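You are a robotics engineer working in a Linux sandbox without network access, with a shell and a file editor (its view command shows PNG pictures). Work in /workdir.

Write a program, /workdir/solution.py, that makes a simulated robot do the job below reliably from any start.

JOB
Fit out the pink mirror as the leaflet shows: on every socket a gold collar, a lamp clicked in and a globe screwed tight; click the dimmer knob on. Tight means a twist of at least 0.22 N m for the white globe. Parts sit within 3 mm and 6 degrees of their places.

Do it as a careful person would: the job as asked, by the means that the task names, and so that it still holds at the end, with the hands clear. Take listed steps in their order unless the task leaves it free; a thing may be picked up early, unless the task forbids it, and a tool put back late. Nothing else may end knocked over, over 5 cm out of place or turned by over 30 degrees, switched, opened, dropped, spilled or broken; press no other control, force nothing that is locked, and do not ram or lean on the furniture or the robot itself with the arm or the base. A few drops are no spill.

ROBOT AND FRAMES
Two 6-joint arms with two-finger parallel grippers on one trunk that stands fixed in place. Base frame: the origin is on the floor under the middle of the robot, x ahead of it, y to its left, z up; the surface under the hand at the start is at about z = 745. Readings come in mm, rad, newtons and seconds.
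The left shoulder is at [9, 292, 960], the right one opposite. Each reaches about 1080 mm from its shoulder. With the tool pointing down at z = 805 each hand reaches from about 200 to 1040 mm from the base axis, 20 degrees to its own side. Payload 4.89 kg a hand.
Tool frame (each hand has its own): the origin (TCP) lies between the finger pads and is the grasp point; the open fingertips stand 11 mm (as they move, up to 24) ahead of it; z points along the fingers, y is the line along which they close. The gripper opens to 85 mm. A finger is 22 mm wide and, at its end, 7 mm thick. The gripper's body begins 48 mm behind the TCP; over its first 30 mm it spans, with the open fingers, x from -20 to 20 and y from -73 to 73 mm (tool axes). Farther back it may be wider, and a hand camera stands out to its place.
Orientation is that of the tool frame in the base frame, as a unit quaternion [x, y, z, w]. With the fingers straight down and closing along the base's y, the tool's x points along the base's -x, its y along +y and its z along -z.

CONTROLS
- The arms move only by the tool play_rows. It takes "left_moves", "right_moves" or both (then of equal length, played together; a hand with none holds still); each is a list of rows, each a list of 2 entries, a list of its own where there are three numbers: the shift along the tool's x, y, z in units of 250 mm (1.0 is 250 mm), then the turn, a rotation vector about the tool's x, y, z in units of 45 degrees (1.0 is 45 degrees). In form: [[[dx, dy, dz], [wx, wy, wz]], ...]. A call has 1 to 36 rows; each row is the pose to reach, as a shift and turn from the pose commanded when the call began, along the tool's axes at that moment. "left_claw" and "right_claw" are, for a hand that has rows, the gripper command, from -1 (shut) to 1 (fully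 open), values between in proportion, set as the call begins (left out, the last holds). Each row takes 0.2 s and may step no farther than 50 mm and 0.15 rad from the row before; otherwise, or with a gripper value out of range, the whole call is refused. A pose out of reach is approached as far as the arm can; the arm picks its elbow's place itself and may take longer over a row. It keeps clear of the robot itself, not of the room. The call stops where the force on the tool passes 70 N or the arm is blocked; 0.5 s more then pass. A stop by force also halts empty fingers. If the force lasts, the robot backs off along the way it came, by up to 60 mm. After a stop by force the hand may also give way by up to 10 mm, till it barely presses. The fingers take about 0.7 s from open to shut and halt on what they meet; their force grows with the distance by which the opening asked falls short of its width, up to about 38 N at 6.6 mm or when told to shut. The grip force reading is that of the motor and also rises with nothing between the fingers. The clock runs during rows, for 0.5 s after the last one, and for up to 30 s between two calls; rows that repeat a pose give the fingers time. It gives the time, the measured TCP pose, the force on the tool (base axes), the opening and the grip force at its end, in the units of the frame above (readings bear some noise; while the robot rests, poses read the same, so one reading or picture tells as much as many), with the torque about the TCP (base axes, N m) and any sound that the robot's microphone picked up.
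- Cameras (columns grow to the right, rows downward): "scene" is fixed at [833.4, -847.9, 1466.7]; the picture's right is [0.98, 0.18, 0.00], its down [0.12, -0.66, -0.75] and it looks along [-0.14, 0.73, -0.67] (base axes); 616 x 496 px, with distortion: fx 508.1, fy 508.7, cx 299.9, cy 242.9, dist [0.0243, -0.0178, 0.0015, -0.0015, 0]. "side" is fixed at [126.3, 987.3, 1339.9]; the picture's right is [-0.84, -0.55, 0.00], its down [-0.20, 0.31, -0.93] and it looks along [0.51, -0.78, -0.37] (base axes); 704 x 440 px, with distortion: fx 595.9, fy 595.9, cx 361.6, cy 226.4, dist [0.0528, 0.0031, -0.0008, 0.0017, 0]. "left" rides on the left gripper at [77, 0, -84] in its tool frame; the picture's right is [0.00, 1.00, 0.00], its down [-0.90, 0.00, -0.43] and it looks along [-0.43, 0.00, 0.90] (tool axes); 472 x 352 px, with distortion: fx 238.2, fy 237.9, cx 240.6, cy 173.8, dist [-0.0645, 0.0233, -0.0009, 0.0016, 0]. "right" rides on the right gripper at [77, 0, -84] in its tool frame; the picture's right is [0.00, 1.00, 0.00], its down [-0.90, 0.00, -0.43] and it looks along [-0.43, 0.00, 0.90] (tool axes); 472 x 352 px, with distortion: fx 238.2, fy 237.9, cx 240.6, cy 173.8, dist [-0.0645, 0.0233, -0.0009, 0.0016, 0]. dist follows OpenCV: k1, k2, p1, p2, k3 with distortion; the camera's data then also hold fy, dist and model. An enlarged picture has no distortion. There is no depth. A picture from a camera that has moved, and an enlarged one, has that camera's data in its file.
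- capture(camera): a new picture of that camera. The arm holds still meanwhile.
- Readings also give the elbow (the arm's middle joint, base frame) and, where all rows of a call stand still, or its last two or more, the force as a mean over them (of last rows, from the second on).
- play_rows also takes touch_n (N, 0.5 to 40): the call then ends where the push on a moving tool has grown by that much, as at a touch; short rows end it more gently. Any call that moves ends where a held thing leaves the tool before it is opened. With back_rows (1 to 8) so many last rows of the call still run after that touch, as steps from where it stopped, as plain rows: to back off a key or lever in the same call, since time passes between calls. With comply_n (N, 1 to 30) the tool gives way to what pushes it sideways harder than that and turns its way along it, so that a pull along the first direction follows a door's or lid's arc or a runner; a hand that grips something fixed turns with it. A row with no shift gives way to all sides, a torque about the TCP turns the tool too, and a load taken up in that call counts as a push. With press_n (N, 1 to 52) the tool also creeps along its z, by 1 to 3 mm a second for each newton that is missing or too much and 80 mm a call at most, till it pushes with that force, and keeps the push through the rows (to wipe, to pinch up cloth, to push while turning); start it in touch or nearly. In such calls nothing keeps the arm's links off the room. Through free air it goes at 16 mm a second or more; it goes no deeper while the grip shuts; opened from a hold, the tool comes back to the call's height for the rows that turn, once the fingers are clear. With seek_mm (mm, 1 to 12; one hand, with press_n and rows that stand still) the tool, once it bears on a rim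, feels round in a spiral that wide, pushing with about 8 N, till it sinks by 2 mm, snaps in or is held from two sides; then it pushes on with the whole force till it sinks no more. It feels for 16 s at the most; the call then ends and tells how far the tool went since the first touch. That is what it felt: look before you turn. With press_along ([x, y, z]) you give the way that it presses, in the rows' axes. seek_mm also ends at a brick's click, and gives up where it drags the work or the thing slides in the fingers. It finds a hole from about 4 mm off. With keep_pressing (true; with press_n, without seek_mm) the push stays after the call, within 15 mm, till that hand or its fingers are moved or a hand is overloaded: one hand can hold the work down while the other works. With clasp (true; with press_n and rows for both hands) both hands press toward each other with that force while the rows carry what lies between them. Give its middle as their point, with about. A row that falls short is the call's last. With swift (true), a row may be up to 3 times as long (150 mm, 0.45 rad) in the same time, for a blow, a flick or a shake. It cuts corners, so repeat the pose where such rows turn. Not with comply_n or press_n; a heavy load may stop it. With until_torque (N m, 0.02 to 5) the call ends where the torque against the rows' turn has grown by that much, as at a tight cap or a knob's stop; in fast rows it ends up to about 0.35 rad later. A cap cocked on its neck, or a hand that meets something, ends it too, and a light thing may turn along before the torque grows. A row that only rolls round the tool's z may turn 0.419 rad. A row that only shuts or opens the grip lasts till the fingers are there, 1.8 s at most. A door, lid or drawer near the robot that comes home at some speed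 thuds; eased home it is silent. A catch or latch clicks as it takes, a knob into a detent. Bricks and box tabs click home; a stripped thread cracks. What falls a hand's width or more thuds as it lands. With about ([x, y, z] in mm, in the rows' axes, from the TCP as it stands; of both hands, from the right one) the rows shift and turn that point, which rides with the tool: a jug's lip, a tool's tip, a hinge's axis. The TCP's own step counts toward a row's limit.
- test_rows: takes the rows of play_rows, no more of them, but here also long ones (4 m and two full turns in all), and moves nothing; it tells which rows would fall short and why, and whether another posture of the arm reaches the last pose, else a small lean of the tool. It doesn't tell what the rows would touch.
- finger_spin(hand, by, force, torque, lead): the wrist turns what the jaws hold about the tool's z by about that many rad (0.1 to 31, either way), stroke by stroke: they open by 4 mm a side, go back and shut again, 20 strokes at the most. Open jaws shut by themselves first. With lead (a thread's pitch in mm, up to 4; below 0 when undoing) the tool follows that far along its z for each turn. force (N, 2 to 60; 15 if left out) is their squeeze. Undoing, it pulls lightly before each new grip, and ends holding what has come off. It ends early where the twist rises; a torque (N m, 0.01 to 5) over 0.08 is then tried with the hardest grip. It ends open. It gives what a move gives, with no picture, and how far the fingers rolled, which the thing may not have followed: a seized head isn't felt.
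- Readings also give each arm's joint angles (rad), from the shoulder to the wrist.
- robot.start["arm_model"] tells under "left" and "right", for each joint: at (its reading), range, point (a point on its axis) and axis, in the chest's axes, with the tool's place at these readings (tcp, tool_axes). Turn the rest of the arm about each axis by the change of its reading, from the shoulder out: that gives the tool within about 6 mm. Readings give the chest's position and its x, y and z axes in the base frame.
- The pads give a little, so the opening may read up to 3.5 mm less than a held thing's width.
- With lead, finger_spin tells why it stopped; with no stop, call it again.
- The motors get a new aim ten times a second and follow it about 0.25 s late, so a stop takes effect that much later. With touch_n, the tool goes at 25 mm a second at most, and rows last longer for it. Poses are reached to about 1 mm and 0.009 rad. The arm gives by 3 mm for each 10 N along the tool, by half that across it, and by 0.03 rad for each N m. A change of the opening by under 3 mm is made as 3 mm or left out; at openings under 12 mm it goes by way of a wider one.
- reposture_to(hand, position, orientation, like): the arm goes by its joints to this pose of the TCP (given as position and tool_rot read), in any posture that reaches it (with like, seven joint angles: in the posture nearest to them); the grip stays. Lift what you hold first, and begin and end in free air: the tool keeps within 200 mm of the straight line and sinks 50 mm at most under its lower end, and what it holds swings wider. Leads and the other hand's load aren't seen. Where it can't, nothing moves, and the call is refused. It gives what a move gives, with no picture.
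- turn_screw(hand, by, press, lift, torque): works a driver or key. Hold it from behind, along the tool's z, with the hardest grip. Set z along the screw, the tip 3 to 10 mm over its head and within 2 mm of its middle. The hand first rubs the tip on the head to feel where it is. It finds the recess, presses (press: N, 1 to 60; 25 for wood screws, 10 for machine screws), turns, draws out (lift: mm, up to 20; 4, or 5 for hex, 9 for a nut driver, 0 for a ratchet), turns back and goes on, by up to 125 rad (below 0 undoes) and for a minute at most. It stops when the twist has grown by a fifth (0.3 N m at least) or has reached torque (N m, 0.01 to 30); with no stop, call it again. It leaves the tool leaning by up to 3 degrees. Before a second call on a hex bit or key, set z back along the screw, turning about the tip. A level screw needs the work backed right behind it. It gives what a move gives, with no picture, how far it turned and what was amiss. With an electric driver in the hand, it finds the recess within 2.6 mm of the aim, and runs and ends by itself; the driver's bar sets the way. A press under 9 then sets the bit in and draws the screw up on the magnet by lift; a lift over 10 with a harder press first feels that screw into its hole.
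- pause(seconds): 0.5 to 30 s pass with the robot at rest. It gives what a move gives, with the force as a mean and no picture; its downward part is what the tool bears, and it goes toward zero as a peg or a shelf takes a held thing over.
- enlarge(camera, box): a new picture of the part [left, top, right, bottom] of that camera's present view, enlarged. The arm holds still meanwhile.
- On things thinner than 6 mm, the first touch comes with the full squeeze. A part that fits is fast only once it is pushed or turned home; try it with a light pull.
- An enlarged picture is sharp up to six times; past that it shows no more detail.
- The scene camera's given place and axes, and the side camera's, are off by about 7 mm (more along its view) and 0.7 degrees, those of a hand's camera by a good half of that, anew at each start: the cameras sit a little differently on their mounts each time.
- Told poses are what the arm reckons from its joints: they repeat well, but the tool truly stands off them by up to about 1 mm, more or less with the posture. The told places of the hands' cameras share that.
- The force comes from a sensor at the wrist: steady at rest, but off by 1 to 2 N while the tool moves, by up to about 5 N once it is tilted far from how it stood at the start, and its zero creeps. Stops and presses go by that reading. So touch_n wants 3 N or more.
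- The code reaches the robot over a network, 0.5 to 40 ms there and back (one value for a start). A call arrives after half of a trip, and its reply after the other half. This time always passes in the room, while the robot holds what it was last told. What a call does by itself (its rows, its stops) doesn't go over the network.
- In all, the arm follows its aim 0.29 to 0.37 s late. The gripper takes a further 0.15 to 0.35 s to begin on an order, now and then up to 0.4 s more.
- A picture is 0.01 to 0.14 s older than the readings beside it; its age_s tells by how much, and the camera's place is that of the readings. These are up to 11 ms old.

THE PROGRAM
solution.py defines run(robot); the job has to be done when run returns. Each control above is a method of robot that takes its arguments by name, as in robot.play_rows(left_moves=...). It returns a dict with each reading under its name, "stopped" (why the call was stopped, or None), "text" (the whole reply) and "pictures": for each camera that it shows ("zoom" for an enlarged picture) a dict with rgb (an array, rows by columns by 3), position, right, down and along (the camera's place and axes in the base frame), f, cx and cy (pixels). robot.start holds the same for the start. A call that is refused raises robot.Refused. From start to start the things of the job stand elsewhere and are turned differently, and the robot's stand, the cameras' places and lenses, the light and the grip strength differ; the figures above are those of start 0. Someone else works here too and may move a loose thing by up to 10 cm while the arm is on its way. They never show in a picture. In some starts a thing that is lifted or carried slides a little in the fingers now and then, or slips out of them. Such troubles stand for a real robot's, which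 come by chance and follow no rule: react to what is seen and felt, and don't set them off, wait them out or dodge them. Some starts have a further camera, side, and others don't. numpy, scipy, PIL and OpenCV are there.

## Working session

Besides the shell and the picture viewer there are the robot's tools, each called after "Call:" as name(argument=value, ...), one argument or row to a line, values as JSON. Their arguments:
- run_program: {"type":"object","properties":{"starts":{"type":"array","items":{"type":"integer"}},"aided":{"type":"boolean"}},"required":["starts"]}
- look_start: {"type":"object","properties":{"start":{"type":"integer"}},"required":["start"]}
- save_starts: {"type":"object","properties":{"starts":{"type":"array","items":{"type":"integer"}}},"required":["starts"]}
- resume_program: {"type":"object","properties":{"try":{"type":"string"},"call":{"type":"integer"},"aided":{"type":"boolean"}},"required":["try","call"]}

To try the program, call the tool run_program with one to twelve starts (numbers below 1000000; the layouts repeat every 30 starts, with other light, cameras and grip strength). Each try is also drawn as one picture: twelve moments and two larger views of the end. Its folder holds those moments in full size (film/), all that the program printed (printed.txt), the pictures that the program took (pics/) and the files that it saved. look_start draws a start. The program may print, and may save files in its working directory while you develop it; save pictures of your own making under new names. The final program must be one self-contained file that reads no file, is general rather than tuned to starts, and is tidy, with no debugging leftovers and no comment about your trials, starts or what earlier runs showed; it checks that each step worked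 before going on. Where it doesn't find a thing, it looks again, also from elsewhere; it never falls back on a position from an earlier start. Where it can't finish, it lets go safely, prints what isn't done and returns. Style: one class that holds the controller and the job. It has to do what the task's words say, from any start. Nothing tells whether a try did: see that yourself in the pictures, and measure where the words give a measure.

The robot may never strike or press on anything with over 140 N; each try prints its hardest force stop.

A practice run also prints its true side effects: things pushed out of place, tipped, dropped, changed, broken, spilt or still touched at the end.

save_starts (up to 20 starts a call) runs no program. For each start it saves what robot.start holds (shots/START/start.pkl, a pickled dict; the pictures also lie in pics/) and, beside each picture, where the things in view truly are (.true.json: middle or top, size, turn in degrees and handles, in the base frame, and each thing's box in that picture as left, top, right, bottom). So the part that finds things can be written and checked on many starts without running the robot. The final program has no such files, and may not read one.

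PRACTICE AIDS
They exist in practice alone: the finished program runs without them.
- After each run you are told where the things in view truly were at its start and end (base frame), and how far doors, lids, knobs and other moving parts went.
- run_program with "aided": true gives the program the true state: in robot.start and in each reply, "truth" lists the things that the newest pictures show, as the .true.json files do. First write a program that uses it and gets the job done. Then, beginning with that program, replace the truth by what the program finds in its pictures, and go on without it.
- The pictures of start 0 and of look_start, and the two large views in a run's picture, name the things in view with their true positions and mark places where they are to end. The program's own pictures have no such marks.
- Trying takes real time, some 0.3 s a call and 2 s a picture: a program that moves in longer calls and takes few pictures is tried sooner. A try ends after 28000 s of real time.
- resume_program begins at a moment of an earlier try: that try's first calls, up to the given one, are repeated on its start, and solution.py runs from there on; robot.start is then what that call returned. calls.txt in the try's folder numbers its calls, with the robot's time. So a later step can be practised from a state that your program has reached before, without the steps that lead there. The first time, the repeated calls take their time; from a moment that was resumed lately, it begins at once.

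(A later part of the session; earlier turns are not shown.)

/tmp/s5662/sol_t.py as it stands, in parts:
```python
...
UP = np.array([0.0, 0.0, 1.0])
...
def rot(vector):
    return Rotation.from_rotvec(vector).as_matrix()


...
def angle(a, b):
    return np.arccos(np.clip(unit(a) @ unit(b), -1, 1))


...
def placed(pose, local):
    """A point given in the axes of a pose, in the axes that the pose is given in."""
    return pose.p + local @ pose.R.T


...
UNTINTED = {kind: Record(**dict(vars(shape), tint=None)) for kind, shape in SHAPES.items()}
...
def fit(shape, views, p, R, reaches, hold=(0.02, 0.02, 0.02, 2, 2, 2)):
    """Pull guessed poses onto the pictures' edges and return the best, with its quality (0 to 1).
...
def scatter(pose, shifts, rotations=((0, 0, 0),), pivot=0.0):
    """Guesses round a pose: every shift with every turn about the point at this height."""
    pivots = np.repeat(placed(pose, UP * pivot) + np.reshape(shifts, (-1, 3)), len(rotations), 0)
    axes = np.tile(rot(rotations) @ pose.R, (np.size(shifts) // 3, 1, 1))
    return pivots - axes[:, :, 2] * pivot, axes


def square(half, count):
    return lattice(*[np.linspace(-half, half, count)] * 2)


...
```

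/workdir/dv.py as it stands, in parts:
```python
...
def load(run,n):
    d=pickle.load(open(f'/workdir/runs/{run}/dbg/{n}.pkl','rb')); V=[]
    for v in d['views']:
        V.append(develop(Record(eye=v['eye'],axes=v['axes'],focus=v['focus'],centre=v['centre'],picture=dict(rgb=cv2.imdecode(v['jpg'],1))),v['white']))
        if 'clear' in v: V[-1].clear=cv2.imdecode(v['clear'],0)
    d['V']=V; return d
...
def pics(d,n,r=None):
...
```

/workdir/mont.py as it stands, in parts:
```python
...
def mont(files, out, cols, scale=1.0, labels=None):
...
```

```bash
cd /workdir && cat src/dev.py src/d_full.py src/c_run.py dv.py; echo ------; cat /tmp/t3.py; echo ------; cat sm.sh lg.sh; ls runs
```

```text
# ================================================================ DEV ONLY
import pickle, time, copy, sys, os, glob, traceback
np.set_printoptions(precision=1, suppress=True, linewidth=200)
LOG = open('log.txt', 'w', buffering=1)
class Spy:
    def __init__(s, robot):
        s.r = robot; s.start = robot.start; s.Refused = robot.Refused; s.n = 0; s.t = robot.start['t']; s.real = 0; s.truth = robot.start.get('truth')
    def __getattr__(s, name):
        def f(**kw):
            t0 = time.time(); r = getattr(s.r, name)(**kw); s.n += 1; s.real += time.time() - t0
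            s.t = r.get('t', s.t); s.truth = r.get('truth', s.truth)
            if name not in ('enlarge', 'capture'):
                h = 'left' if 'left_moves' in kw or kw.get('hand') == 'left' else 'right'
                extra = [l for l in r['text'].split('\n') if l != r['stopped'] and not l.startswith(('t:', 'stops so far', 'left_', 'right_', 'chest', 'left joints', 'right joints'))]
                fr = sys._getframe(1); st = []
                while fr and fr.f_code.co_name not in ('fit_one', 'run', 'work', 'g'):
                    if fr.f_code.co_name not in ('call', 'play', 'g', 'move', 'slide'): st.append(fr.f_code.co_name)
                    fr = fr.f_back
                opts = ' '.join('%s=%s' % (k.replace('left_', '').replace('right_', ''), round(v, 2) if isinstance(v, float) else v) for k, v in kw.items() if 'moves' not in k and k != 'press_along')
                LOG.write('  #%d t%.1f r%.1f %s %s n%d %s p%s F%s T%s w%s/%.0f q%.2f %s %s\n' % (s.n, s.t, time.time() - t0, '<'.join(st[:2]), h[0], len(kw.get(h + '_moves', [])), opts, r[h + '_position'], r[h + '_wrist_force'], r[h + '_torque'][2], r[h + '_width'], r[h + '_gripper_force'], r[h + '_joint angles'][6], (r['stopped'] or '')[:75].replace('stopped in ', '').replace(' hand): the', ')'), extra or ''))
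            return r
        return f
os.makedirs('dbg', exist_ok=True); os.makedirs('ck', exist_ok=True)
_fit = fit; SPY = []; NF = [0]
def slim(v):
    return dict(jpg=cv2.imencode('.jpg', v.picture['rgb'], [cv2.IMWRITE_JPEG_QUALITY, 97, cv2.IMWRITE_JPEG_SAMPLING_FACTOR, cv2.IMWRITE_JPEG_SAMPLING_FACTOR_444])[1], eye=v.eye, axes=v.axes, focus=v.focus, centre=v.centre, white=v.white, clear=cv2.imencode('.png', v.clear)[1])
_develop = develop
def develop(view, white):
    view.white = white; return _develop(view, white)
def fit(shape, views, p, R, reaches, *hold):
    r = _fit(shape, views, p, R, reaches, *hold); who = sys._getframe(1).f_code.co_name
    def dump(who=who):
        name = [k for k, v in dict(SHAPES, BLADED_LAMP=BLADED_LAMP, SOCKET=SOCKET, LAMP_ON_SOCKET=LAMP_ON_SOCKET, SHAFT=SHAFT, GLASS=GLASS).items() if v is shape]; name = (name + [k for k, v in UNTINTED.items() if v is shape] + ['?'])[0]
        NF[0] += 1; p0 = np.reshape(p, (-1, 3)).mean(0); R0 = np.reshape(R, (-1, 3, 3))[0]
        LOG.write('  FIT%d %s %s q%.2f d%s tilt%.1f\n' % (NF[0], who, name, r.quality, r.p - p0, np.degrees(angle(r.R[:, 2], R0[:, 2]))))
        pickle.dump(dict(who=who, name=name, views=[slim(v) for v in views], p=p, R=R, reaches=reaches, hold=hold, r=r), open('dbg/%d.pkl' % NF[0], 'wb'))
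    if who == '<genexpr>': LAST[id(r)] = (r, dump)
    elif who not in ('recognise', 'resting', 'adjust_camera', 'find_mirror'): dump()
    return r
LAST = {}
def tilt(R): return np.degrees(angle(R[:, 2], UP))
class Dev(MirrorFitter):
    def note(s, *a): LOG.write('@t%.0f r%.0f ' % (s.robot.t, time.time() - s.T0) + ' '.join(map(str, a)) + '\n')
    def save(s):
        pickle.dump({k: v for k, v in vars(s).items() if k not in ('robot', 'T0')}, open('ck/%.1f.pkl' % s.now['t'], 'wb'))
    def take_stock(s, views, centre, half):
        new = super().take_stock(views, centre, half); NF[0] += 1
        pickle.dump(dict(who='stock', views=[slim(v) for v in views], centre=centre, half=half, things=new, level=s.level, mat=s.mat, mirror=s.mirror, fitted=s.fitted), open('dbg/%d.pkl' % NF[0], 'wb'))
        LOG.write('  STOCK%d ' % NF[0] + '; '.join('%s%s %.0f q%.2f' % (t.kind[0], t.core.round().astype(int), tilt(t.R), t.quality) for t in new) + '\n')
        return new
    def fit_all(s, kind):
        try: return super().fit_all(kind)
        except InterruptedError: s.note('GIVING UP'); return False
    def fit_one(s, kind):
        if s.mishaps > 11: raise InterruptedError
        s.save(); s.note('fit_one', kind, 'vacant', s.vacant(kind), 'known', len(s.loose(kind)), 'ck %.1f' % s.now['t'])
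        super().fit_one(kind)
    def pick(s, g):
        s.note('pick', g.thing.kind, g.thing.core, 'tilt %.0f' % tilt(g.thing.R), g.hand, g.use, 'cost %.1f lean %.0f open %.0f' % (g.cost, 180 - tilt(g.R), g.opening), 'place', g.place); super().pick(g); s.inhand(g.hand)
    def nudge(s, h, t):
        c = t.core.copy(); s.note('nudge', h, t.kind, c); r = super().nudge(h, t); s.note('nudged', r, t.core - c); return r
    def inhand(s, h): s.note('held', h, s.held[h].p, 'axis', (s.held[h].R[:, 2] * 57.3), 'blade %.0f' % np.degrees(bearing(s.held[h].R[:, 0])))
    def gauge_for_fitting(s, h): super().gauge_for_fitting(h); s.inhand(h)
    def update_held(s, h, seen):
        if id(seen) in LAST: LAST[id(seen)][1]('gauge')
        LAST.clear(); super().update_held(h, seen)
    def has_slid(s, h):
        r = super().has_slid(h); s.inhand(h)
        if r: s.note('SLID')
        return r
    def attempt(s, step, *a):
        def g():
            try: step(*a)
            except Exception as e: s.note('TROUBLE', type(e).__name__, e); raise
        return super().attempt(g)
    def line_up(s, h, place):
        m = super().line_up(h, place); s.note('middle', m, 'off', m - s.post(place).p); return m
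    def short_of_home(s, h):
        d = super().short_of_home(h); LOG.write('  short %.1f\n' % d); return d
    def install(s, h, place):
        s.save(); s.note('install', h, place, 'ck %.1f' % s.now['t']); super().install(h, place); s.note('DONE')
    def calibrate(s, h):
        super().calibrate(h); s.note('cal', h, s.arms[h].mount[:3], np.degrees(s.arms[h].mount[3:]), s.level, s.mirror.p, np.degrees(bearing(s.mirror.R[:, 0])))
def make(robot, src=None):
    spy = Spy(robot)
    if 'arm_model' in robot.start: j = Dev(spy)
    else:
        j = Dev.__new__(Dev); j.robot = spy
        f = min(glob.glob(f'/workdir/runs/{src}/ck/*.pkl'), key=lambda f: abs(float(os.path.basename(f)[:-4]) - robot.start['t']))
        print('resume', f, robot.start['t']); vars(j).update(pickle.load(open(f, 'rb')))
    j.T0 = time.time(); return j
def run(robot):
    j = make(robot); j.work(); print('sim', j.now['t'], 'real', round(time.time() - j.T0), 'mishaps', j.mishaps)


def run(robot):
    MirrorFitter(robot).work()
"""dv.py run n1 n2 ... : montage of debug fits"""
import sys; sys.path.insert(0,'/workdir')
from t_det import *
import sol_t
def load(run,n):
    d=pickle.load(open(f'/workdir/runs/{run}/dbg/{n}.pkl','rb')); V=[]
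    for v in d['views']:
        V.append(develop(Record(eye=v['eye'],axes=v['axes'],focus=v['focus'],centre=v['centre'],picture=dict(rgb=cv2.imdecode(v['jpg'],1))),v['white']))
        if 'clear' in v: V[-1].clear=cv2.imdecode(v['clear'],0)
    d['V']=V; return d
def shape_of(n): return SHAPES.get(n) or getattr(sol_t,n)
def pics(d,n,r=None):
    out=[]
    for v in d['V']:
        im=v.picture['rgb'][:,:,::-1].copy()
        if d['who']=='stock':
            for t in d['things']: draw(im,v,t.kind,t)
        else: draw(im,v,'x',r or d['r'],shape_of(d['name']))
        cv2.putText(im,f"{n} {d['who']}",(4,16),0,.55,(0,255,255),1,cv2.LINE_AA); out.append(im)
    return out
if __name__=='__main__':
    ims=[]
    for a in sys.argv[2:]:
        for n in (range(int(a.split('-')[0]),int(a.split('-')[1])+1) if '-' in a else [int(a)]): ims+=pics(load(sys.argv[1],n),n)
    mont(ims,'v/a.png',min(4,len(ims)) if len(ims)<=12 else 5,1 if len(ims)<=12 else .8)
------
import sys; sys.path.insert(0,'/workdir')
from dv import *
import re
ims=[]
j=MirrorFitter(Record(start=pickle.load(open('shots/0/start.pkl','rb'))))
for run in sys.argv[1:]:
  for n,kind in [(int(m),k) for m,k in re.findall(r'FIT(\d+) see_held (globe)',open(f'runs/{run}/log.txt').read())]:
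    d=load(run,n)
    if len(d['V'])<2: continue
    own=d['V'][0]; cam=j.arms['left'].camera
    R=own.axes@cam.R.T; P=Record(p=own.eye-R@cam.p,R=R)
    j.pose=lambda h:P; part=relative(P,Record(p=d['p'][0],R=d['R'][0])); j.held['left']=Record(p=part.p,R=part.R,kind=kind)
    j.look_at_held=lambda c,h:d['V'][c!=h]
    qs=[]; j.update_held=lambda h,s:(qs.append(round(s.quality,2)),MirrorFitter.update_held(j,h,s))
    t0=time.time(); o=j.gauge('left'); r=j.part('left'); r.quality=qs[-1]
    print(n,qs,'axis',j.held['left'].R[:,2]*57.3,'was',relative(P,d['r']).R[:,2]*57.3,'%.1fs'%(time.time()-t0))
    d['V']=[own,o]; ims+=pics(d,n,r)
mont(ims,'v/b.png',6,.67)
------
#!/bin/bash
# sm.sh RUN : short summary of a dev run
L=runs/$1/log.txt
grep -E '^@.*( cal |TROUBLE|SLID|nudge|GIVING)' $L | sed 's/  */ /g' | cut -c1-170
echo "picks:"; grep -E '^@.* pick ' $L | awk '{t=$1; k=$4; for(i=1;i<=NF;i++){if($i=="tilt"){printf "%s %s t%s %s %s c%s l%s | ",t,k,$(i+1),substr($(i+2),1,1),$(i+3),$(i+5),$(i+7)}}}'; echo
echo "presses:"; grep -E 'press<' $L | grep press_n | sed -E 's/.*t([0-9]+)\.[0-9] r[0-9.]* press<([a-z_]*).*(press_n=[0-9]*)( seek_mm=[0-9]*)?.* q[-0-9.]* (.*)/\1 \2 \3\4 \5/' | cut -c1-150
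echo "low fits:"; grep -E 'FIT' $L | awk '{q=substr($4,2)+0; if(q<0.4) printf "%s %s %s %s; ",$1,$2,$3,$4}'; echo
echo "final torques:"; grep -B1 'set_grip<let_go' $L | grep 'roll<tighten' | sed -E 's/.* T([-0-9.]*) .*/\1/' | tr '\n' ' '; echo
#!/bin/bash
# lg.sh RUN from_t to_t [extra grep -v]
awk -v a=$2 -v b=$3 '{ if (match($0,/t[0-9]+\.?[0-9]* r/)) { t=substr($0,RSTART+1,RLENGTH-3)+0 } if (t>=a && t<=b) print }' runs/$1/log.txt | grep -v "${4:-ZZZZ}" | sed 's/ r[0-9.]* / /; s/force on the tool changed.*as/touch/; s/torque grew by.*com/TORQUE/; s/, / /g; s/  */ /g' | cut -c1-${W:-200}
003_start0
004_start0
004_start1
004_start10
004_start11
004_start2
004_start3
004_start4
004_start5
004_start6
004_start7
004_start8
004_start9
005_start0
006_start0
007_start0
008_start0
009_start0
010_start0
011_start0
012_start1
012_start2
013_start0
014_start2
015_start33
016_start36
017_start43
018_start73
019_start16
020_start46
021_start63
022_start37
```

```bash
cd /workdir && python3 dv.py 022_start37 93 110 127 128; grep -n "gauge globe" runs/022_start37/log.txt runs/021_start63/log.txt | cut -c1-220 | head -80
```

```text
runs/022_start37/log.txt:455:  FIT87 gauge globe q0.57 d[ -5.9   8.9 -10.4] tilt96.4
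runs/022_start37/log.txt:515:  FIT93 gauge globe q0.46 d[24.2  4.9 -5.2] tilt42.9
runs/022_start37/log.txt:545:  FIT96 gauge globe q0.42 d[-2.2 13.  -4.8] tilt96.9
runs/022_start37/log.txt:551:  FIT97 gauge globe q0.50 d[-4.1  9.4 -9.3] tilt78.8
runs/022_start37/log.txt:617:  FIT103 gauge globe q0.46 d[  0.5 -10.1  -8.3] tilt90.8
runs/022_start37/log.txt:623:  FIT104 gauge globe q0.38 d[ -4.7  -8.5 -10.1] tilt97.7
runs/022_start37/log.txt:684:  FIT110 gauge globe q0.45 d[23.2  8.7 -6.6] tilt37.4
runs/022_start37/log.txt:707:  FIT113 gauge globe q0.40 d[ -1.3 -13.1  -5. ] tilt101.9
runs/022_start37/log.txt:713:  FIT114 gauge globe q0.42 d[  3.7 -10.1  -9. ] tilt79.5
runs/022_start37/log.txt:773:  FIT120 gauge globe q0.42 d[  0.3 -14.9  -4.4] tilt104.9
runs/022_start37/log.txt:778:  FIT121 gauge globe q0.35 d[ 5.3 -9.2 -9.4] tilt77.1
runs/022_start37/log.txt:836:  FIT127 gauge globe q0.44 d[ -0.2 -16.7  -3.3] tilt105.4
runs/022_start37/log.txt:842:  FIT128 gauge globe q0.37 d[-4.7 -9.  -9.4] tilt96.0
runs/021_start63/log.txt:502:  FIT92 gauge globe q0.45 d[ -0.    7.6 -10.1] tilt85.5
runs/021_start63/log.txt:562:  FIT98 gauge globe q0.48 d[ -0.3   7.2 -11.5] tilt84.4
runs/021_start63/log.txt:621:  FIT104 gauge globe q0.44 d[ 0.  -9.9 -8.9] tilt90.2
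runs/021_start63/log.txt:627:  FIT105 gauge globe q0.48 d[-0.4 -8.7 -9. ] tilt88.7
runs/021_start63/log.txt:701:  FIT111 gauge globe q0.49 d[  0.2 -13.6  -5.3] tilt101.6
runs/021_start63/log.txt:706:  FIT112 gauge globe q0.44 d[ 4.5 -8.8 -9.7] tilt77.1
runs/021_start63/log.txt:780:  FIT118 gauge globe q0.48 d[ -1.4 -13.6  -5.9] tilt103.4
runs/021_start63/log.txt:785:  FIT119 gauge globe q0.53 d[  5.5 -10.   -9.4] tilt75.4
runs/021_start63/log.txt:858:  FIT125 gauge globe q0.45 d[ -0.3  -7.3 -13. ] tilt78.4
runs/021_start63/log.txt:863:  FIT126 gauge globe q0.48 d[-2.8 -8.4 -9.5] tilt92.5
```

View /workdir/v/a.png

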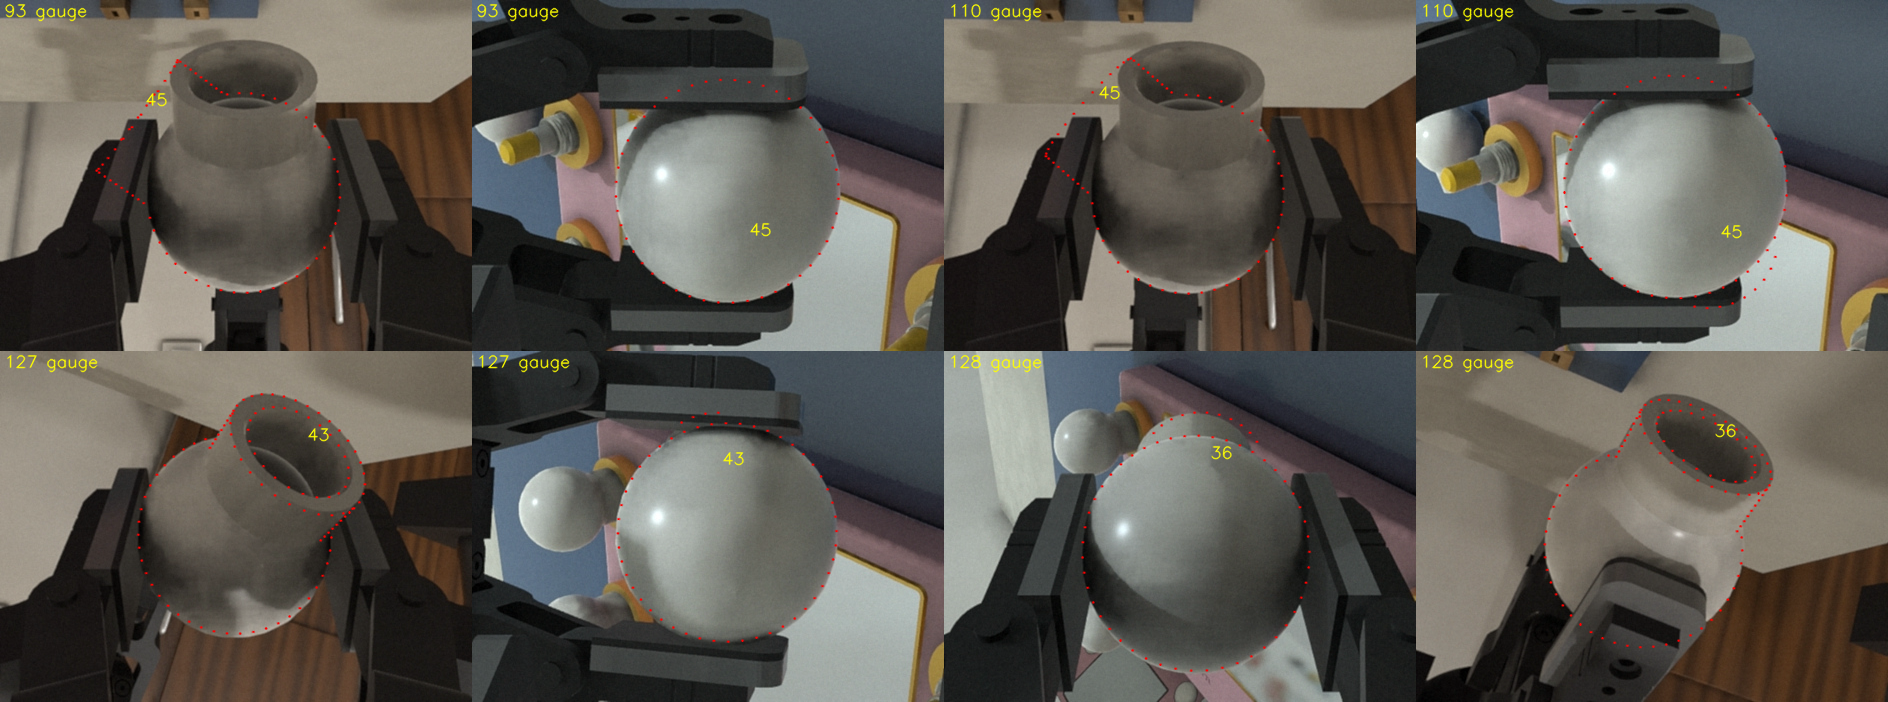

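```bash
cd /workdir && sed -n 505,560p runs/022_start37/log.txt | sed 's/  */ /g' | cut -c1-250
```

```text
 STOCK91 g[ 658 -501 765] 78 q0.79; g[ 669 -426 775] 78 q0.78
@t682 r1095 pick globe [ 669.4 -425.6 774.8] tilt 78 right pass cost 0.7 lean 12 open 57 place 5
 #435 t684.4 r2.0 travel<pick r n6 claw=0.34 p[668.6, -425.6, 830.8] F[0.0, 0.6, 0.4] T-0.02 w57.2/0 q-0.09 
 FIT92 pick globe q0.55 d[-0.8 0.2 -0. ] tilt0.3
 #437 t687.1 r2.7 feel<pick r n10 touch_n=5 p[667.4, -424.7, 782.6] F[-0.4, 0.7, 0.3] T-0.03 w57.2/0 q-0.09 
 #438 t689.1 r3.7 set_grip<close_on r n1 claw=-1.0 p[667.3, -424.8, 782.6] F[-0.2, 0.8, 0.2] T-0.04 w43.9/36 q-0.09 
 #439 t690.0 r1.4 pick<pick r n1 p[666.5, -424.8, 827.1] F[0.1, 0.9, -0.2] T-0.05 w43.9/37 q-0.09 
@t690 r1106 held right [30.7 -0. 7.7] axis [-57.3 0.1 0.4] blade 11
 #440 t693.7 r4.5 travel<hand_over r n15 p[532.5, 15.8, 915.1] F[0.5, 2.4, -1.1] T0.05 w43.9/36 q-1.21 
 #441 t698.0 r6.0 hand_over l n18 claw=0.46 p[529.6, 66.3, 955.8] F[-2.1, -1.9, 0.1] T0.2 w61.9/0 q0.14 
 FIT93 gauge globe q0.46 d[24.2 4.9 -5.2] tilt42.9
 #444 t700.9 r3.1 settle<hand_over l n9 p[526.2, 30.9, 921.1] F[4.8, 16.1, 11.7] T0.17 w61.6/0 q0.75 
 #445 t702.0 r1.5 settle<hand_over l n2 p[525.7, 28.2, 917.8] F[6.0, 26.0, 21.9] T0.06 w61.6/0 q0.75 
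 #446 t704.2 r4.5 set_grip<close_on l n1 claw=-1.0 p[524.8, 26.6, 917.8] F[3.5, 19.4, 22.0] T0.4 w42.8/36 q0.74 
 #447 t707.4 r6.7 set_grip<hand_over r n1 claw=0.5 p[532.7, 4.6, 897.0] F[9.1, 2.8, -8.5] T0.16 w63.5/0 q-1.25 
 #448 t708.5 r2.6 hand_over r n4 claw=1.0 p[537.7, 1.4, 925.2] F[6.5, 4.2, -4.2] T0.06 w84.4/0 q-1.25 row 3 (left) force on the tool passed its limit at 80 
@t708 r1136 TROUBLE RuntimeError the right hand was stopped: stopped in row 3 (left hand): the force on the tool passed its limit at 80 N (the readings are from after the stop) (hand on the other arm); the commanded pose is now the measured one
 #449 t709.4 r1.7 set_grip<let_go r n1 claw=1.0 p[537.3, 1.5, 925.1] F[4.8, 3.3, -3.2] T0.13 w84.8/0 q-1.25 
 #450 t710.5 r2.1 let_go<free_hands r n2 p[536.5, -30.8, 957.1] F[0.5, 2.5, -1.1] T0.03 w85.1/0 q-1.33 
 #451 t714.6 r6.9 park<travel r n17 p[448.0, -740.2, 958.3] F[-0.2, 0.9, 0.1] T-0.02 w85.1/0 q-0.27 
 #452 t717.9 r5.1 travel<set_down l n13 p[464.6, 16.5, 831.7] F[-0.3, -0.1, -0.3] T0.0 w42.8/36 q-0.24 
 #453 t720.6 r4.1 feel<set_down l n11 touch_n=5 p[464.3, 16.6, 792.1] F[-0.3, -0.2, -0.6] T0.01 w42.8/36 q-0.23 row 11 (left) force on the tool changed by as much as 
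 #454 t721.5 r1.6 set_down<free_hands l n1 p[464.2, 16.8, 793.3] F[-0.8, -0.7, -0.8] T0.01 w42.8/36 q-0.23 
 #455 t723.0 r2.4 set_grip<let_go l n1 claw=0.31 p[464.2, 16.8, 793.4] F[-0.6, -0.7, -0.6] T0.01 w55.6/0 q-0.23 
 #456 t724.1 r1.7 let_go<set_down l n2 p[464.1, 16.7, 838.1] F[-0.4, -0.1, -0.7] T-0.01 w55.6/0 q-0.24 
@t724 r1162 fit_one globe vacant [0, 1, 2, 3, 5] known 5 ck 724.1
 #457 t728.7 r5.5 park<travel l n18 p[452.7, 739.8, 959.2] F[-0.3, -0.1, -0.3] T0.01 w55.6/0 q-0.26 
 #458 t733.4 r4.2 travel<look_down r n20 claw=1.0 p[512.7, 33.5, 905.0] F[-0.3, 0.5, -0.2] T-0.02 w85.1/0 q-0.75 
 #460 t735.4 r1.6 travel<look_down r n6 claw=1.0 p[425.5, 55.1, 904.6] F[0.3, 0.3, -0.2] T0.01 w85.1/0 q-0.63 
 STOCK94 g[465 20 766] 79 q0.81
@t735 r1175 pick globe [465.2 19.7 765.7] tilt 79 left pass cost 0.7 lean 12 open 57 place 5
 #462 t740.3 r4.1 park<travel r n18 p[447.8, -739.9, 958.0] F[-0.3, 0.8, -0.1] T0.01 w85.1/0 q-0.27 
 #463 t745.0 r4.6 travel<pick l n20 claw=0.34 p[462.1, 20.3, 822.1] F[-0.8, 0.1, 0.0] T0.03 w55.6/0 q0.10 
 FIT95 pick globe q0.51 d[-0.5 0.6 -0. ] tilt1.2
 #465 t747.8 r2.8 feel<pick l n10 touch_n=5 p[462.9, 21.7, 774.3] F[-1.0, 0.0, -0.3] T0.05 w55.6/0 q0.09 
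 #466 t749.9 r3.2 set_grip<close_on l n1 claw=-1.0 p[462.9, 21.8, 774.2] F[-0.9, -0.8, 0.2] T0.07 w43.9/36 q0.09 
 #467 t751.0 r1.9 pick<pick l n1 p[463.4, 22.2, 818.7] F[-0.8, -1.0, -0.7] T0.05 w43.9/36 q0.09 
@t751 r1193 held left [30. 0. 8.4] axis [-57.3 -0. 0.7] blade 1
 #468 t753.9 r4.3 travel<hand_over l n11 p[531.2, -15.1, 916.0] F[-2.4, -1.5, -0.1] T0.23 w43.9/36 q-1.21 
 #469 t758.2 r5.9 hand_over r n18 claw=0.46 p[532.4, -67.9, 954.0] F[0.4, 2.4, -1.4] T0.0 w62.5/0 q0.14 
 FIT96 gauge globe q0.42 d[-2.2 13. -4.8] tilt96.9
 #472 t760.1 r2.3 settle<hand_over r n4 p[532.6, -32.2, 915.2] F[0.3, 2.5, -0.8] T0.06 w62.5/0 q0.12 
 #473 t761.2 r1.6 settle<hand_over r n2 p[532.9, -30.9, 916.1] F[-0.2, 2.5, -1.0] T0.01 w62.5/0 q0.12 
 #474 t763.4 r2.6 set_grip<close_on r n1 claw=-1.0 p[532.9, -31.0, 916.8] F[1.2, 3.1, -0.3] T0.11 w42.5/37 q0.12 
 #475 t764.9 r2.2 set_grip<hand_over l n1 claw=0.5 p[531.1, -15.2, 915.6] F[-2.6, -1.2, 0.5] T0.26 w64.4/0 q-1.21 
 #476 t766.2 r1.7 hand_over l n3 claw=1.0 p[531.0, 16.6, 946.7] F[-1.7, -2.3, -0.2] T0.17 w85.1/0 q-1.29 
 FIT97 gauge globe q0.50 d[-4.1 9.4 -9.3] tilt78.8
@t766 r1216 held right [-1. -2.2 41.7] axis [ 3.2 1.1 -57.2] blade -90
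@t766 r1216 install right 5 ck 766.2
 #479 t770.8 r6.6 park<travel l n17 p[449.3, 740.3, 958.8] F[-0.5, -0.5, -0.7] T0.0 w85.1/0 q-0.27 
 #480 t775.5 r6.0 travel<hover r n20 p[770.8, 36.9, 908.8] F[-0.5, 0.3, 0.2] T-0.01 w42.5/37 q-1.94 
 FIT98 hover LAMP_ON_SOCKET q0.53 d[ 0.4 -0.9 0. ] tilt0.0
 FIT99 has_slid globe q0.84 d[-1.5 -1.7 0. ] tilt0.4
@t776 r1230 held right [-0.8 0. 41.7] axis [ 3.5 1.2 -57.2] blade -90
 #483 t777.1 r1.9 settle<line_up r n4 p[784.3, 23.1, 876.1] F[-0.3, 0.3, 0.7] T0.01 w42.5/37 q-1.94 
 #484 t778.2 r1.3 settle<line_up r n2 p[784.2, 25.6, 875.9] F[-0.1, 0.3, 0.2] T-0.01 w42.5/37 q-1.94 
```

```bash
cd /workdir && cat t_det.py | head -60; cat build.py; grep -c "globe q" runs/0{15,16,17,18,19,20,21,22}*/log.txt; grep -h "globe q" runs/0{15,16,17,18,19,20}*/log.txt | awk '{print $2}' | sort | uniq -c
```

```text
import sys,pickle,time,os; sys.path.insert(0,'/workdir')
os.system('python3 /workdir/build.py dev && cp /workdir/solution.py /tmp/sol_t.py') if 0 else None
src=''.join(open(f'/workdir/src/{p}.py').read() for p in ('a_head','b_job','b_work'))
os.makedirs(f'/tmp/s{os.getpid()}',exist_ok=True); open(f'/tmp/s{os.getpid()}/sol_t.py','w').write(src); sys.path.insert(0,f'/tmp/s{os.getpid()}')
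from sol_t import *
from mont import mont
from tr import truth
np.set_printoptions(precision=1,suppress=True,linewidth=200)
COL=dict(collar=(0,0,255),lamp=(255,0,255),globe=(0,0,255),knob=(0,255,0),holder=(255,255,0))
def draw(im,v,kind,t,shape=None):
    L,_,s=outline(shape or SHAPES[kind],(t.R.T@(v.eye-t.p))[None])[:3]
    for u in project(v,L[s>0]@t.R.T+t.p): cv2.circle(im,tuple((u*16).astype(int)),10,COL.get(kind,(0,0,255)),-1,cv2.LINE_AA,4)
    u=project(v,t.p).astype(int); cv2.putText(im,'%d'%(t.quality*100),tuple(u+[8,-8]),0,.55,(0,255,255),1,cv2.LINE_AA)
def job(D):
    j=MirrorFitter(Record(start=D['start']))
    for k in('arms','level','mat','mirror'): setattr(j,k,D[k])
    return j
def views(j,r): return [develop(place_camera(p,j.arms[r['hand']].mount),j.arms[r['hand']].white) for p in r['pics']]
if __name__=='__main__':
    D=pickle.load(open(f'runs/{sys.argv[1]}/data.pkl','rb')); j=job(D); ims=[]
    a,b=map(int,sys.argv[2:4])
    for r in D['rec'][a:b]:
        V=views(j,r); j.things=[]; t0=time.time(); j.take_stock(V,r['centre'],r['half']); im=V[0].picture['rgb'][:,:,::-1].copy(); print('%.1f'%(time.time()-t0),end=' ')
        for t in j.things: draw(im,V[0],t.kind,t)
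        ims.append(im)
    mont(ims,'v/a.png',4,1)
import sys
parts=['a_head','b_job','b_work']+sys.argv[1:]
open('/workdir/solution.py','w').write(''.join(open(f'/workdir/src/{p}.py').read() for p in parts))
runs/015_start33/log.txt:0
runs/016_start36/log.txt:0
runs/017_start43/log.txt:0
runs/018_start73/log.txt:657
runs/020_start46/log.txt:90
runs/021_start63/log.txt:28
runs/022_start37/log.txt:33
      6 is_on
      7 pick
    716 resting
     18 see_heldgrep: runs/019*/log.txt: No such file or directory
grep: runs/019*/log.txt: No such file or directory
```

```bash
cd /workdir && cat > /tmp/t4.py <<'E'
import sys; sys.path.insert(0,'/workdir')
from dv import *
import re
items=[]
for run in ['018_start73','020_start46','021_start63','022_start37']:
  for n in re.findall(r'FIT(\d+) (?:see_held|gauge) globe',open(f'runs/{run}/log.txt').read()):
    d=load(run,int(n))
    if len(d['V'])<2: continue
    items.append((run,int(n),d))
print(len(items))
sh=UNTINTED['globe']
for run,n,d in items:
    V=d['V']; P=np.reshape(d['p'],(-1,3)); R=np.reshape(d['R'],(-1,3,3)); k=len(P)//2
    start=Record(p=P[k],R=R[k]); old=d['r']
    out=[]
    for name,half,cnt,reaches in (('wide',1.1,17,(2,1,.5,.5)),('wide35',1.1,13,(3.5,2,1,.5)),('narrow',.3,5,(3.5,2,1,.5)),('fine',.3,7,(2,1,.5,.5))):
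        t0=time.time(); r=fit(sh,V,*scatter(start,0*UP,square(half,cnt).reshape(-1,3)@start.R.T,sh.core),reaches)
        out.append('%s q%.2f a%3.0f (%.1fs)'%(name,r.quality,np.degrees(angle(r.R[:,2],start.R[:,2])),time.time()-t0))
    print(run[:3],n,'old q%.2f a%3.0f |'%(old.quality,np.degrees(angle(old.R[:,2],start.R[:,2]))),' | '.join(out))
E
python3 /tmp/t4.py
```

```text
33
020 306 old q0.27 a 30 | wide q0.19 a 50 (0.2s) | wide35 q0.18 a 81 (0.1s) | narrow q0.14 a  7 (0.0s) | fine q0.11 a  7 (0.0s)
020 309 old q0.27 a 34 | wide q0.13 a 71 (0.2s) | wide35 q0.15 a 72 (0.1s) | narrow q0.08 a 18 (0.0s) | fine q0.10 a 18 (0.0s)
020 324 old q0.31 a  7 | wide q0.24 a 15 (0.2s) | wide35 q0.51 a 14 (0.1s) | narrow q0.51 a 14 (0.0s) | fine q0.13 a 17 (0.0s)
020 325 old q0.33 a  9 | wide q0.15 a 18 (0.2s) | wide35 q0.17 a 15 (0.1s) | narrow q0.20 a 16 (0.0s) | fine q0.15 a 22 (0.0s)
020 331 old q0.43 a  9 | wide q0.17 a 47 (0.2s) | wide35 q0.38 a 13 (0.1s) | narrow q0.43 a  8 (0.0s) | fine q0.18 a  3 (0.0s)
020 332 old q0.36 a 14 | wide q0.14 a 63 (0.2s) | wide35 q0.14 a 62 (0.1s) | narrow q0.14 a 21 (0.0s) | fine q0.12 a 24 (0.0s)
020 338 old q0.48 a 11 | wide q0.32 a 13 (0.2s) | wide35 q0.48 a 11 (0.1s) | narrow q0.48 a 11 (0.0s) | fine q0.31 a 13 (0.0s)
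020 339 old q0.35 a 14 | wide q0.15 a 34 (0.2s) | wide35 q0.17 a 32 (0.1s) | narrow q0.16 a 22 (0.0s) | fine q0.12 a 22 (0.0s)
020 345 old q0.40 a 16 | wide q0.30 a 69 (0.2s) | wide35 q0.35 a 12 (0.2s) | narrow q0.35 a 13 (0.0s) | fine q0.26 a  8 (0.0s)
020 346 old q0.37 a 14 | wide q0.17 a 72 (0.2s) | wide35 q0.21 a 19 (0.1s) | narrow q0.14 a 24 (0.0s) | fine q0.10 a 25 (0.0s)
021 92 old q0.45 a  4 | wide q0.45 a  4 (0.2s) | wide35 q0.43 a  3 (0.1s) | narrow q0.42 a  3 (0.0s) | fine q0.45 a  4 (0.0s)
021 98 old q0.48 a  6 | wide q0.43 a  6 (0.2s) | wide35 q0.42 a  2 (0.1s) | narrow q0.41 a  3 (0.0s) | fine q0.46 a  6 (0.0s)
021 104 old q0.44 a  1 | wide q0.44 a  4 (0.2s) | wide35 q0.42 a  1 (0.2s) | narrow q0.43 a  1 (0.0s) | fine q0.44 a  3 (0.0s)
021 105 old q0.48 a  2 | wide q0.48 a  2 (0.2s) | wide35 q0.48 a  2 (0.1s) | narrow q0.48 a  2 (0.0s) | fine q0.48 a  2 (0.0s)
021 111 old q0.49 a 18 | wide q0.48 a 18 (0.2s) | wide35 q0.49 a 18 (0.1s) | narrow q0.47 a 15 (0.0s) | fine q0.49 a 18 (0.0s)
021 112 old q0.44 a 15 | wide q0.43 a 15 (0.2s) | wide35 q0.44 a 15 (0.1s) | narrow q0.44 a 15 (0.0s) | fine q0.44 a 15 (0.0s)
021 118 old q0.48 a 17 | wide q0.46 a 17 (0.2s) | wide35 q0.44 a 19 (0.1s) | narrow q0.45 a 19 (0.0s) | fine q0.46 a 16 (0.0s)
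021 119 old q0.53 a 20 | wide q0.52 a 20 (0.2s) | wide35 q0.51 a 20 (0.1s) | narrow q0.52 a 20 (0.0s) | fine q0.51 a 20 (0.0s)
021 125 old q0.45 a 14 | wide q0.44 a 14 (0.2s) | wide35 q0.44 a 14 (0.1s) | narrow q0.45 a 14 (0.0s) | fine q0.45 a 14 (0.0s)
021 126 old q0.48 a 10 | wide q0.48 a 10 (0.2s) | wide35 q0.49 a 10 (0.1s) | narrow q0.49 a 10 (0.0s) | fine q0.48 a 10 (0.0s)
022 87 old q0.57 a 20 | wide q0.57 a 20 (0.2s) | wide35 q0.58 a 20 (0.1s) | narrow q0.56 a 20 (0.0s) | fine q0.56 a 20 (0.0s)
022 93 old q0.46 a 56 | wide q0.46 a 56 (0.2s) | wide35 q0.40 a 36 (0.1s) | narrow q0.35 a  5 (0.0s) | fine q0.38 a  7 (0.0s)
022 96 old q0.42 a 15 | wide q0.42 a 15 (0.2s) | wide35 q0.42 a 16 (0.1s) | narrow q0.41 a 12 (0.0s) | fine q0.42 a 16 (0.0s)
022 97 old q0.50 a 12 | wide q0.49 a 12 (0.2s) | wide35 q0.49 a 12 (0.1s) | narrow q0.49 a 12 (0.0s) | fine q0.49 a 12 (0.0s)
022 103 old q0.46 a  2 | wide q0.45 a  2 (0.2s) | wide35 q0.45 a  2 (0.1s) | narrow q0.45 a  2 (0.0s) | fine q0.45 a  2 (0.0s)
022 104 old q0.38 a 16 | wide q0.39 a 16 (0.2s) | wide35 q0.38 a 16 (0.1s) | narrow q0.39 a 16 (0.0s) | fine q0.39 a 16 (0.0s)
022 110 old q0.45 a 57 | wide q0.45 a 57 (0.2s) | wide35 q0.41 a  2 (0.1s) | narrow q0.41 a  2 (0.0s) | fine q0.44 a  1 (0.0s)
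022 113 old q0.40 a 16 | wide q0.40 a 16 (0.2s) | wide35 q0.39 a 13 (0.1s) | narrow q0.36 a 13 (0.0s) | fine q0.40 a 16 (0.0s)
022 114 old q0.42 a 13 | wide q0.42 a 13 (0.2s) | wide35 q0.41 a 13 (0.1s) | narrow q0.41 a 13 (0.0s) | fine q0.41 a 13 (0.0s)
022 120 old q0.42 a 23 | wide q0.42 a 23 (0.2s) | wide35 q0.42 a 23 (0.2s) | narrow q0.37 a 24 (0.0s) | fine q0.40 a  4 (0.0s)
022 121 old q0.35 a 16 | wide q0.35 a 16 (0.2s) | wide35 q0.39 a 16 (0.1s) | narrow q0.34 a 16 (0.0s) | fine q0.36 a 15 (0.0s)
022 127 old q0.44 a 24 | wide q0.43 a 24 (0.2s) | wide35 q0.43 a 24 (0.1s) | narrow q0.36 a 19 (0.0s) | fine q0.39 a 19 (0.0s)
022 128 old q0.37 a 14 | wide q0.37 a 14 (0.2s) | wide35 q0.37 a 14 (0.1s) | narrow q0.38 a 14 (0.0s) | fine q0.36 a 15 (0.0s)
```

```bash
cd /workdir && cat > /tmp/t5.py <<'E'
import sys; sys.path.insert(0,'/workdir')
from dv import *
sh=UNTINTED['globe']; ims=[]
for run,n in (('022_start37',93),('022_start37',110),('022_start37',127),('021_start63',104)):
    d=load(run,n); V=d['V']; P=np.reshape(d['p'],(-1,3)); R=np.reshape(d['R'],(-1,3,3)); k=len(P)//2
    start=Record(p=P[k],R=R[k])
    r=fit(sh,V,*scatter(start,0*UP,square(.45,9).reshape(-1,3)@start.R.T,sh.core),(2,1,.5,.5))
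    r1=fit(sh,V[:1],*scatter(start,0*UP,square(.45,9).reshape(-1,3)@start.R.T,sh.core),(2,1,.5,.5))
    print(n,r.quality,r1.quality,np.degrees(angle(r.R[:,2],r1.R[:,2])),(placed(r1,UP*30.5)-placed(r,UP*30.5))@V[0].axes)
    ims+=pics(d,n,r)[:1]+pics(d,n,r1)[:1]
mont(ims,'v/b.png',4,1)
E
python3 /tmp/t5.py
```

```text
93 0.380330050384485 0.4035528756709032 0.7485821843523334 [-0.2 -1.  -0. ]
110 0.4142182578635491 0.382238723824452 28.81286298131501 [-0.2 -1.2 -0.5]
127 0.4362940466977042 0.5554652179212323 0.9642044360036308 [-0.2  0.1 -1.6]
104 0.4282359375300754 0.43900968952585306 3.631078014263294 [ 0.3 -0.3 -0.4]
```

View /workdir/v/b.png

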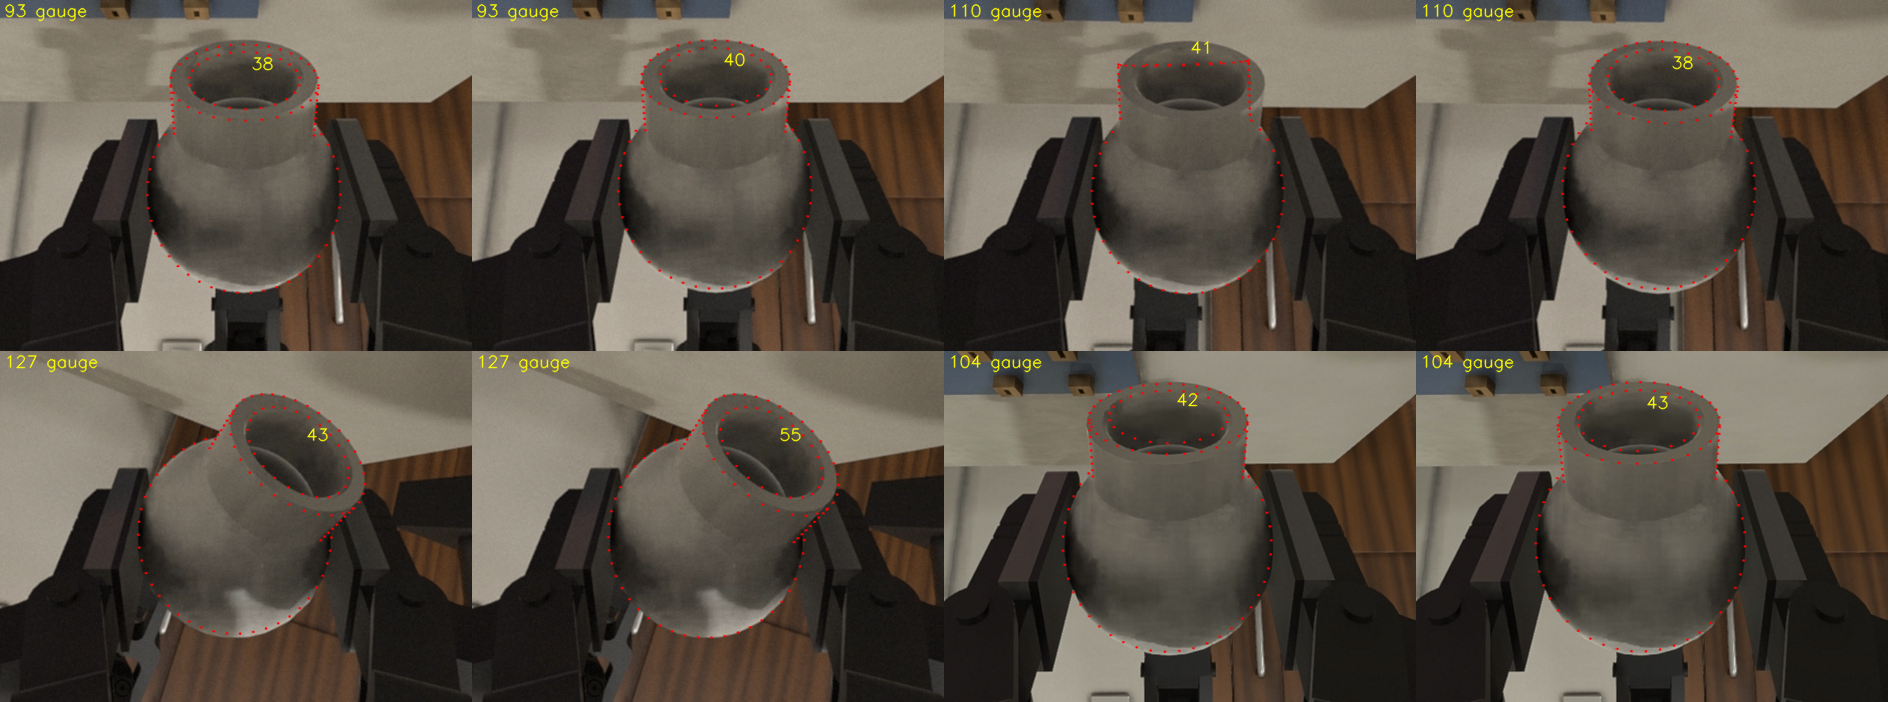

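```bash
cd /workdir && cat > /tmp/t6.py <<'E'
import sys; sys.path.insert(0,'/workdir')
from dv import *
import re
items=[]
for run in ['021_start63','022_start37']:
  for n in re.findall(r'FIT(\d+) (?:see_held|gauge) globe',open(f'runs/{run}/log.txt').read()):
    d=load(run,int(n)); items.append((run,int(n),d))
sh=UNTINTED['globe']
for run,n,d in items:
    P=np.reshape(d['p'],(-1,3)); R=np.reshape(d['R'],(-1,3,3)); k=len(P)//2
    start=Record(p=P[k],R=R[k]); out=[]; ref=None
    for gain in (16,8,4,2,1):
        V=[Record(**dict(vars(v),edges=v.edges*gain)) for v in d['V']]
        g=square(1.1,17).reshape(-1,3)
        r=fit(sh,V,*scatter(start,0*UP,g@start.R.T,sh.core),(2,1,.5,.5))
        if ref is None: ref=r
        far=g[[angle((rot(x@start.R.T)@start.R)[:,2],r.R[:,2])>.45 for x in g]]
        r2=fit(sh,V,*scatter(start,0*UP,far@start.R.T,sh.core),(2,1,.5,.5))
        out.append('g%d q%.2f a%4.1f / q%.2f a%2.0f'%(gain,r.quality,np.degrees(angle(r.R[:,2],ref.R[:,2])),r2.quality,np.degrees(angle(r2.R[:,2],ref.R[:,2]))))
    print(run[:3],'%3d'%n,' | '.join(out))
E
python3 /tmp/t6.py
```

```text
021  92 g16 q0.51 a 0.0 / q0.54 a61 | g8 q0.51 a 0.0 / q0.51 a28 | g4 q0.48 a 0.1 / q0.51 a27 | g2 q0.47 a 0.1 / q0.50 a27 | g1 q0.45 a 0.1 / q0.45 a62
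021  98 g16 q0.50 a 0.0 / q0.57 a55 | g8 q0.49 a 0.0 / q0.54 a60 | g4 q0.54 a59.8 / q0.51 a26 | g2 q0.45 a 2.3 / q0.50 a58 | g1 q0.43 a 2.4 / q0.46 a62
021 104 g16 q0.54 a 0.0 / q0.53 a33 | g8 q0.53 a 0.2 / q0.55 a34 | g4 q0.50 a 0.4 / q0.54 a30 | g2 q0.46 a 0.9 / q0.50 a54 | g1 q0.44 a 3.6 / q0.48 a54
021 105 g16 q0.55 a 0.0 / q0.59 a38 | g8 q0.55 a 0.0 / q0.56 a36 | g4 q0.53 a 0.1 / q0.55 a35 | g2 q0.51 a 0.1 / q0.53 a37 | g1 q0.48 a 0.1 / q0.49 a34
021 111 g16 q0.56 a 0.0 / q0.55 a28 | g8 q0.55 a 0.1 / q0.58 a55 | g4 q0.54 a 0.1 / q0.55 a55 | g2 q0.51 a 0.0 / q0.55 a55 | g1 q0.48 a 0.3 / q0.55 a55
021 112 g16 q0.52 a 0.0 / q0.49 a39 | g8 q0.51 a 0.0 / q0.47 a28 | g4 q0.49 a 0.1 / q0.47 a43 | g2 q0.47 a 0.1 / q0.44 a39 | g1 q0.43 a 0.2 / q0.42 a47
021 118 g16 q0.53 a 0.0 / q0.57 a33 | g8 q0.52 a 0.1 / q0.54 a33 | g4 q0.50 a 0.1 / q0.52 a33 | g2 q0.48 a 0.1 / q0.52 a53 | g1 q0.46 a 2.2 / q0.48 a53
021 119 g16 q0.59 a 0.0 / q0.62 a42 | g8 q0.57 a 0.0 / q0.61 a32 | g4 q0.55 a 0.1 / q0.61 a31 | g2 q0.53 a 0.1 / q0.57 a42 | g1 q0.52 a 0.1 / q0.55 a42
021 125 g16 q0.52 a 0.0 / q0.54 a50 | g8 q0.52 a 5.8 / q0.52 a50 | g4 q0.50 a14.7 / q0.51 a50 | g2 q0.47 a14.8 / q0.48 a50 | g1 q0.44 a14.6 / q0.50 a52
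021 126 g16 q0.56 a 0.0 / q0.60 a51 | g8 q0.53 a 0.1 / q0.57 a29 | g4 q0.53 a 0.1 / q0.54 a44 | g2 q0.50 a 0.0 / q0.52 a44 | g1 q0.48 a 0.1 / q0.50 a29
022  87 g16 q0.63 a 0.0 / q0.55 a55 | g8 q0.62 a 0.0 / q0.54 a55 | g4 q0.61 a 0.0 / q0.53 a50 | g2 q0.59 a 0.0 / q0.51 a50 | g1 q0.57 a 0.0 / q0.47 a54
022  93 g16 q0.47 a 0.0 / q0.53 a64 | g8 q0.45 a 0.0 / q0.53 a54 | g4 q0.41 a 4.9 / q0.50 a54 | g2 q0.49 a53.8 / q0.43 a30 | g1 q0.46 a54.0 / q0.38 a 1
022  96 g16 q0.48 a 0.0 / q0.49 a38 | g8 q0.45 a 8.8 / q0.48 a54 | g4 q0.45 a 9.6 / q0.50 a56 | g2 q0.50 a56.0 / q0.43 a10 | g1 q0.42 a 9.6 / q0.47 a56
022  97 g16 q0.54 a 0.0 / q0.51 a60 | g8 q0.56 a 0.6 / q0.49 a45 | g4 q0.55 a 0.5 / q0.48 a50 | g2 q0.52 a 0.5 / q0.45 a44 | g1 q0.49 a 0.5 / q0.41 a45
022 103 g16 q0.54 a 0.0 / q0.44 a57 | g8 q0.53 a 0.0 / q0.44 a56 | g4 q0.51 a 0.1 / q0.43 a46 | g2 q0.48 a 0.1 / q0.41 a46 | g1 q0.45 a 0.0 / q0.37 a46
022 104 g16 q0.48 a 0.0 / q0.48 a37 | g8 q0.46 a 0.1 / q0.44 a37 | g4 q0.44 a 0.1 / q0.42 a37 | g2 q0.43 a 0.0 / q0.42 a26 | g1 q0.39 a 0.1 / q0.36 a36
022 110 g16 q0.53 a 0.0 / q0.49 a31 | g8 q0.51 a 0.0 / q0.47 a31 | g4 q0.48 a 0.0 / q0.49 a57 | g2 q0.44 a25.9 / q0.48 a56 | g1 q0.45 a58.1 / q0.41 a26
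022 113 g16 q0.49 a 0.0 / q0.48 a56 | g8 q0.44 a 0.8 / q0.46 a43 | g4 q0.52 a53.5 / q0.41 a 0 | g2 q0.43 a 0.1 / q0.44 a42 | g1 q0.40 a 0.0 / q0.41 a42
022 114 g16 q0.51 a 0.0 / q0.52 a29 | g8 q0.48 a 0.0 / q0.51 a29 | g4 q0.48 a 0.0 / q0.46 a48 | g2 q0.45 a 0.0 / q0.43 a28 | g1 q0.42 a 0.0 / q0.40 a38
022 120 g16 q0.48 a 0.0 / q0.46 a39 | g8 q0.47 a 0.0 / q0.46 a53 | g4 q0.46 a 0.0 / q0.44 a42 | g2 q0.45 a 0.1 / q0.42 a40 | g1 q0.42 a 0.1 / q0.41 a40
022 121 g16 q0.45 a 0.0 / q0.49 a35 | g8 q0.41 a 0.6 / q0.47 a43 | g4 q0.40 a 8.8 / q0.44 a28 | g2 q0.42 a40.6 / q0.37 a 9 | g1 q0.35 a 4.8 / q0.38 a35
022 127 g16 q0.48 a 0.0 / q0.44 a28 | g8 q0.50 a 2.5 / q0.45 a28 | g4 q0.48 a 2.7 / q0.43 a35 | g2 q0.45 a 3.3 / q0.49 a64 | g1 q0.43 a 3.6 / q0.44 a64
022 128 g16 q0.46 a 0.0 / q0.48 a34 | g8 q0.43 a 0.1 / q0.46 a35 | g4 q0.44 a40.6 / q0.37 a 8 | g2 q0.39 a 3.9 / q0.39 a40 | g1 q0.37 a 4.2 / q0.37 a39
```

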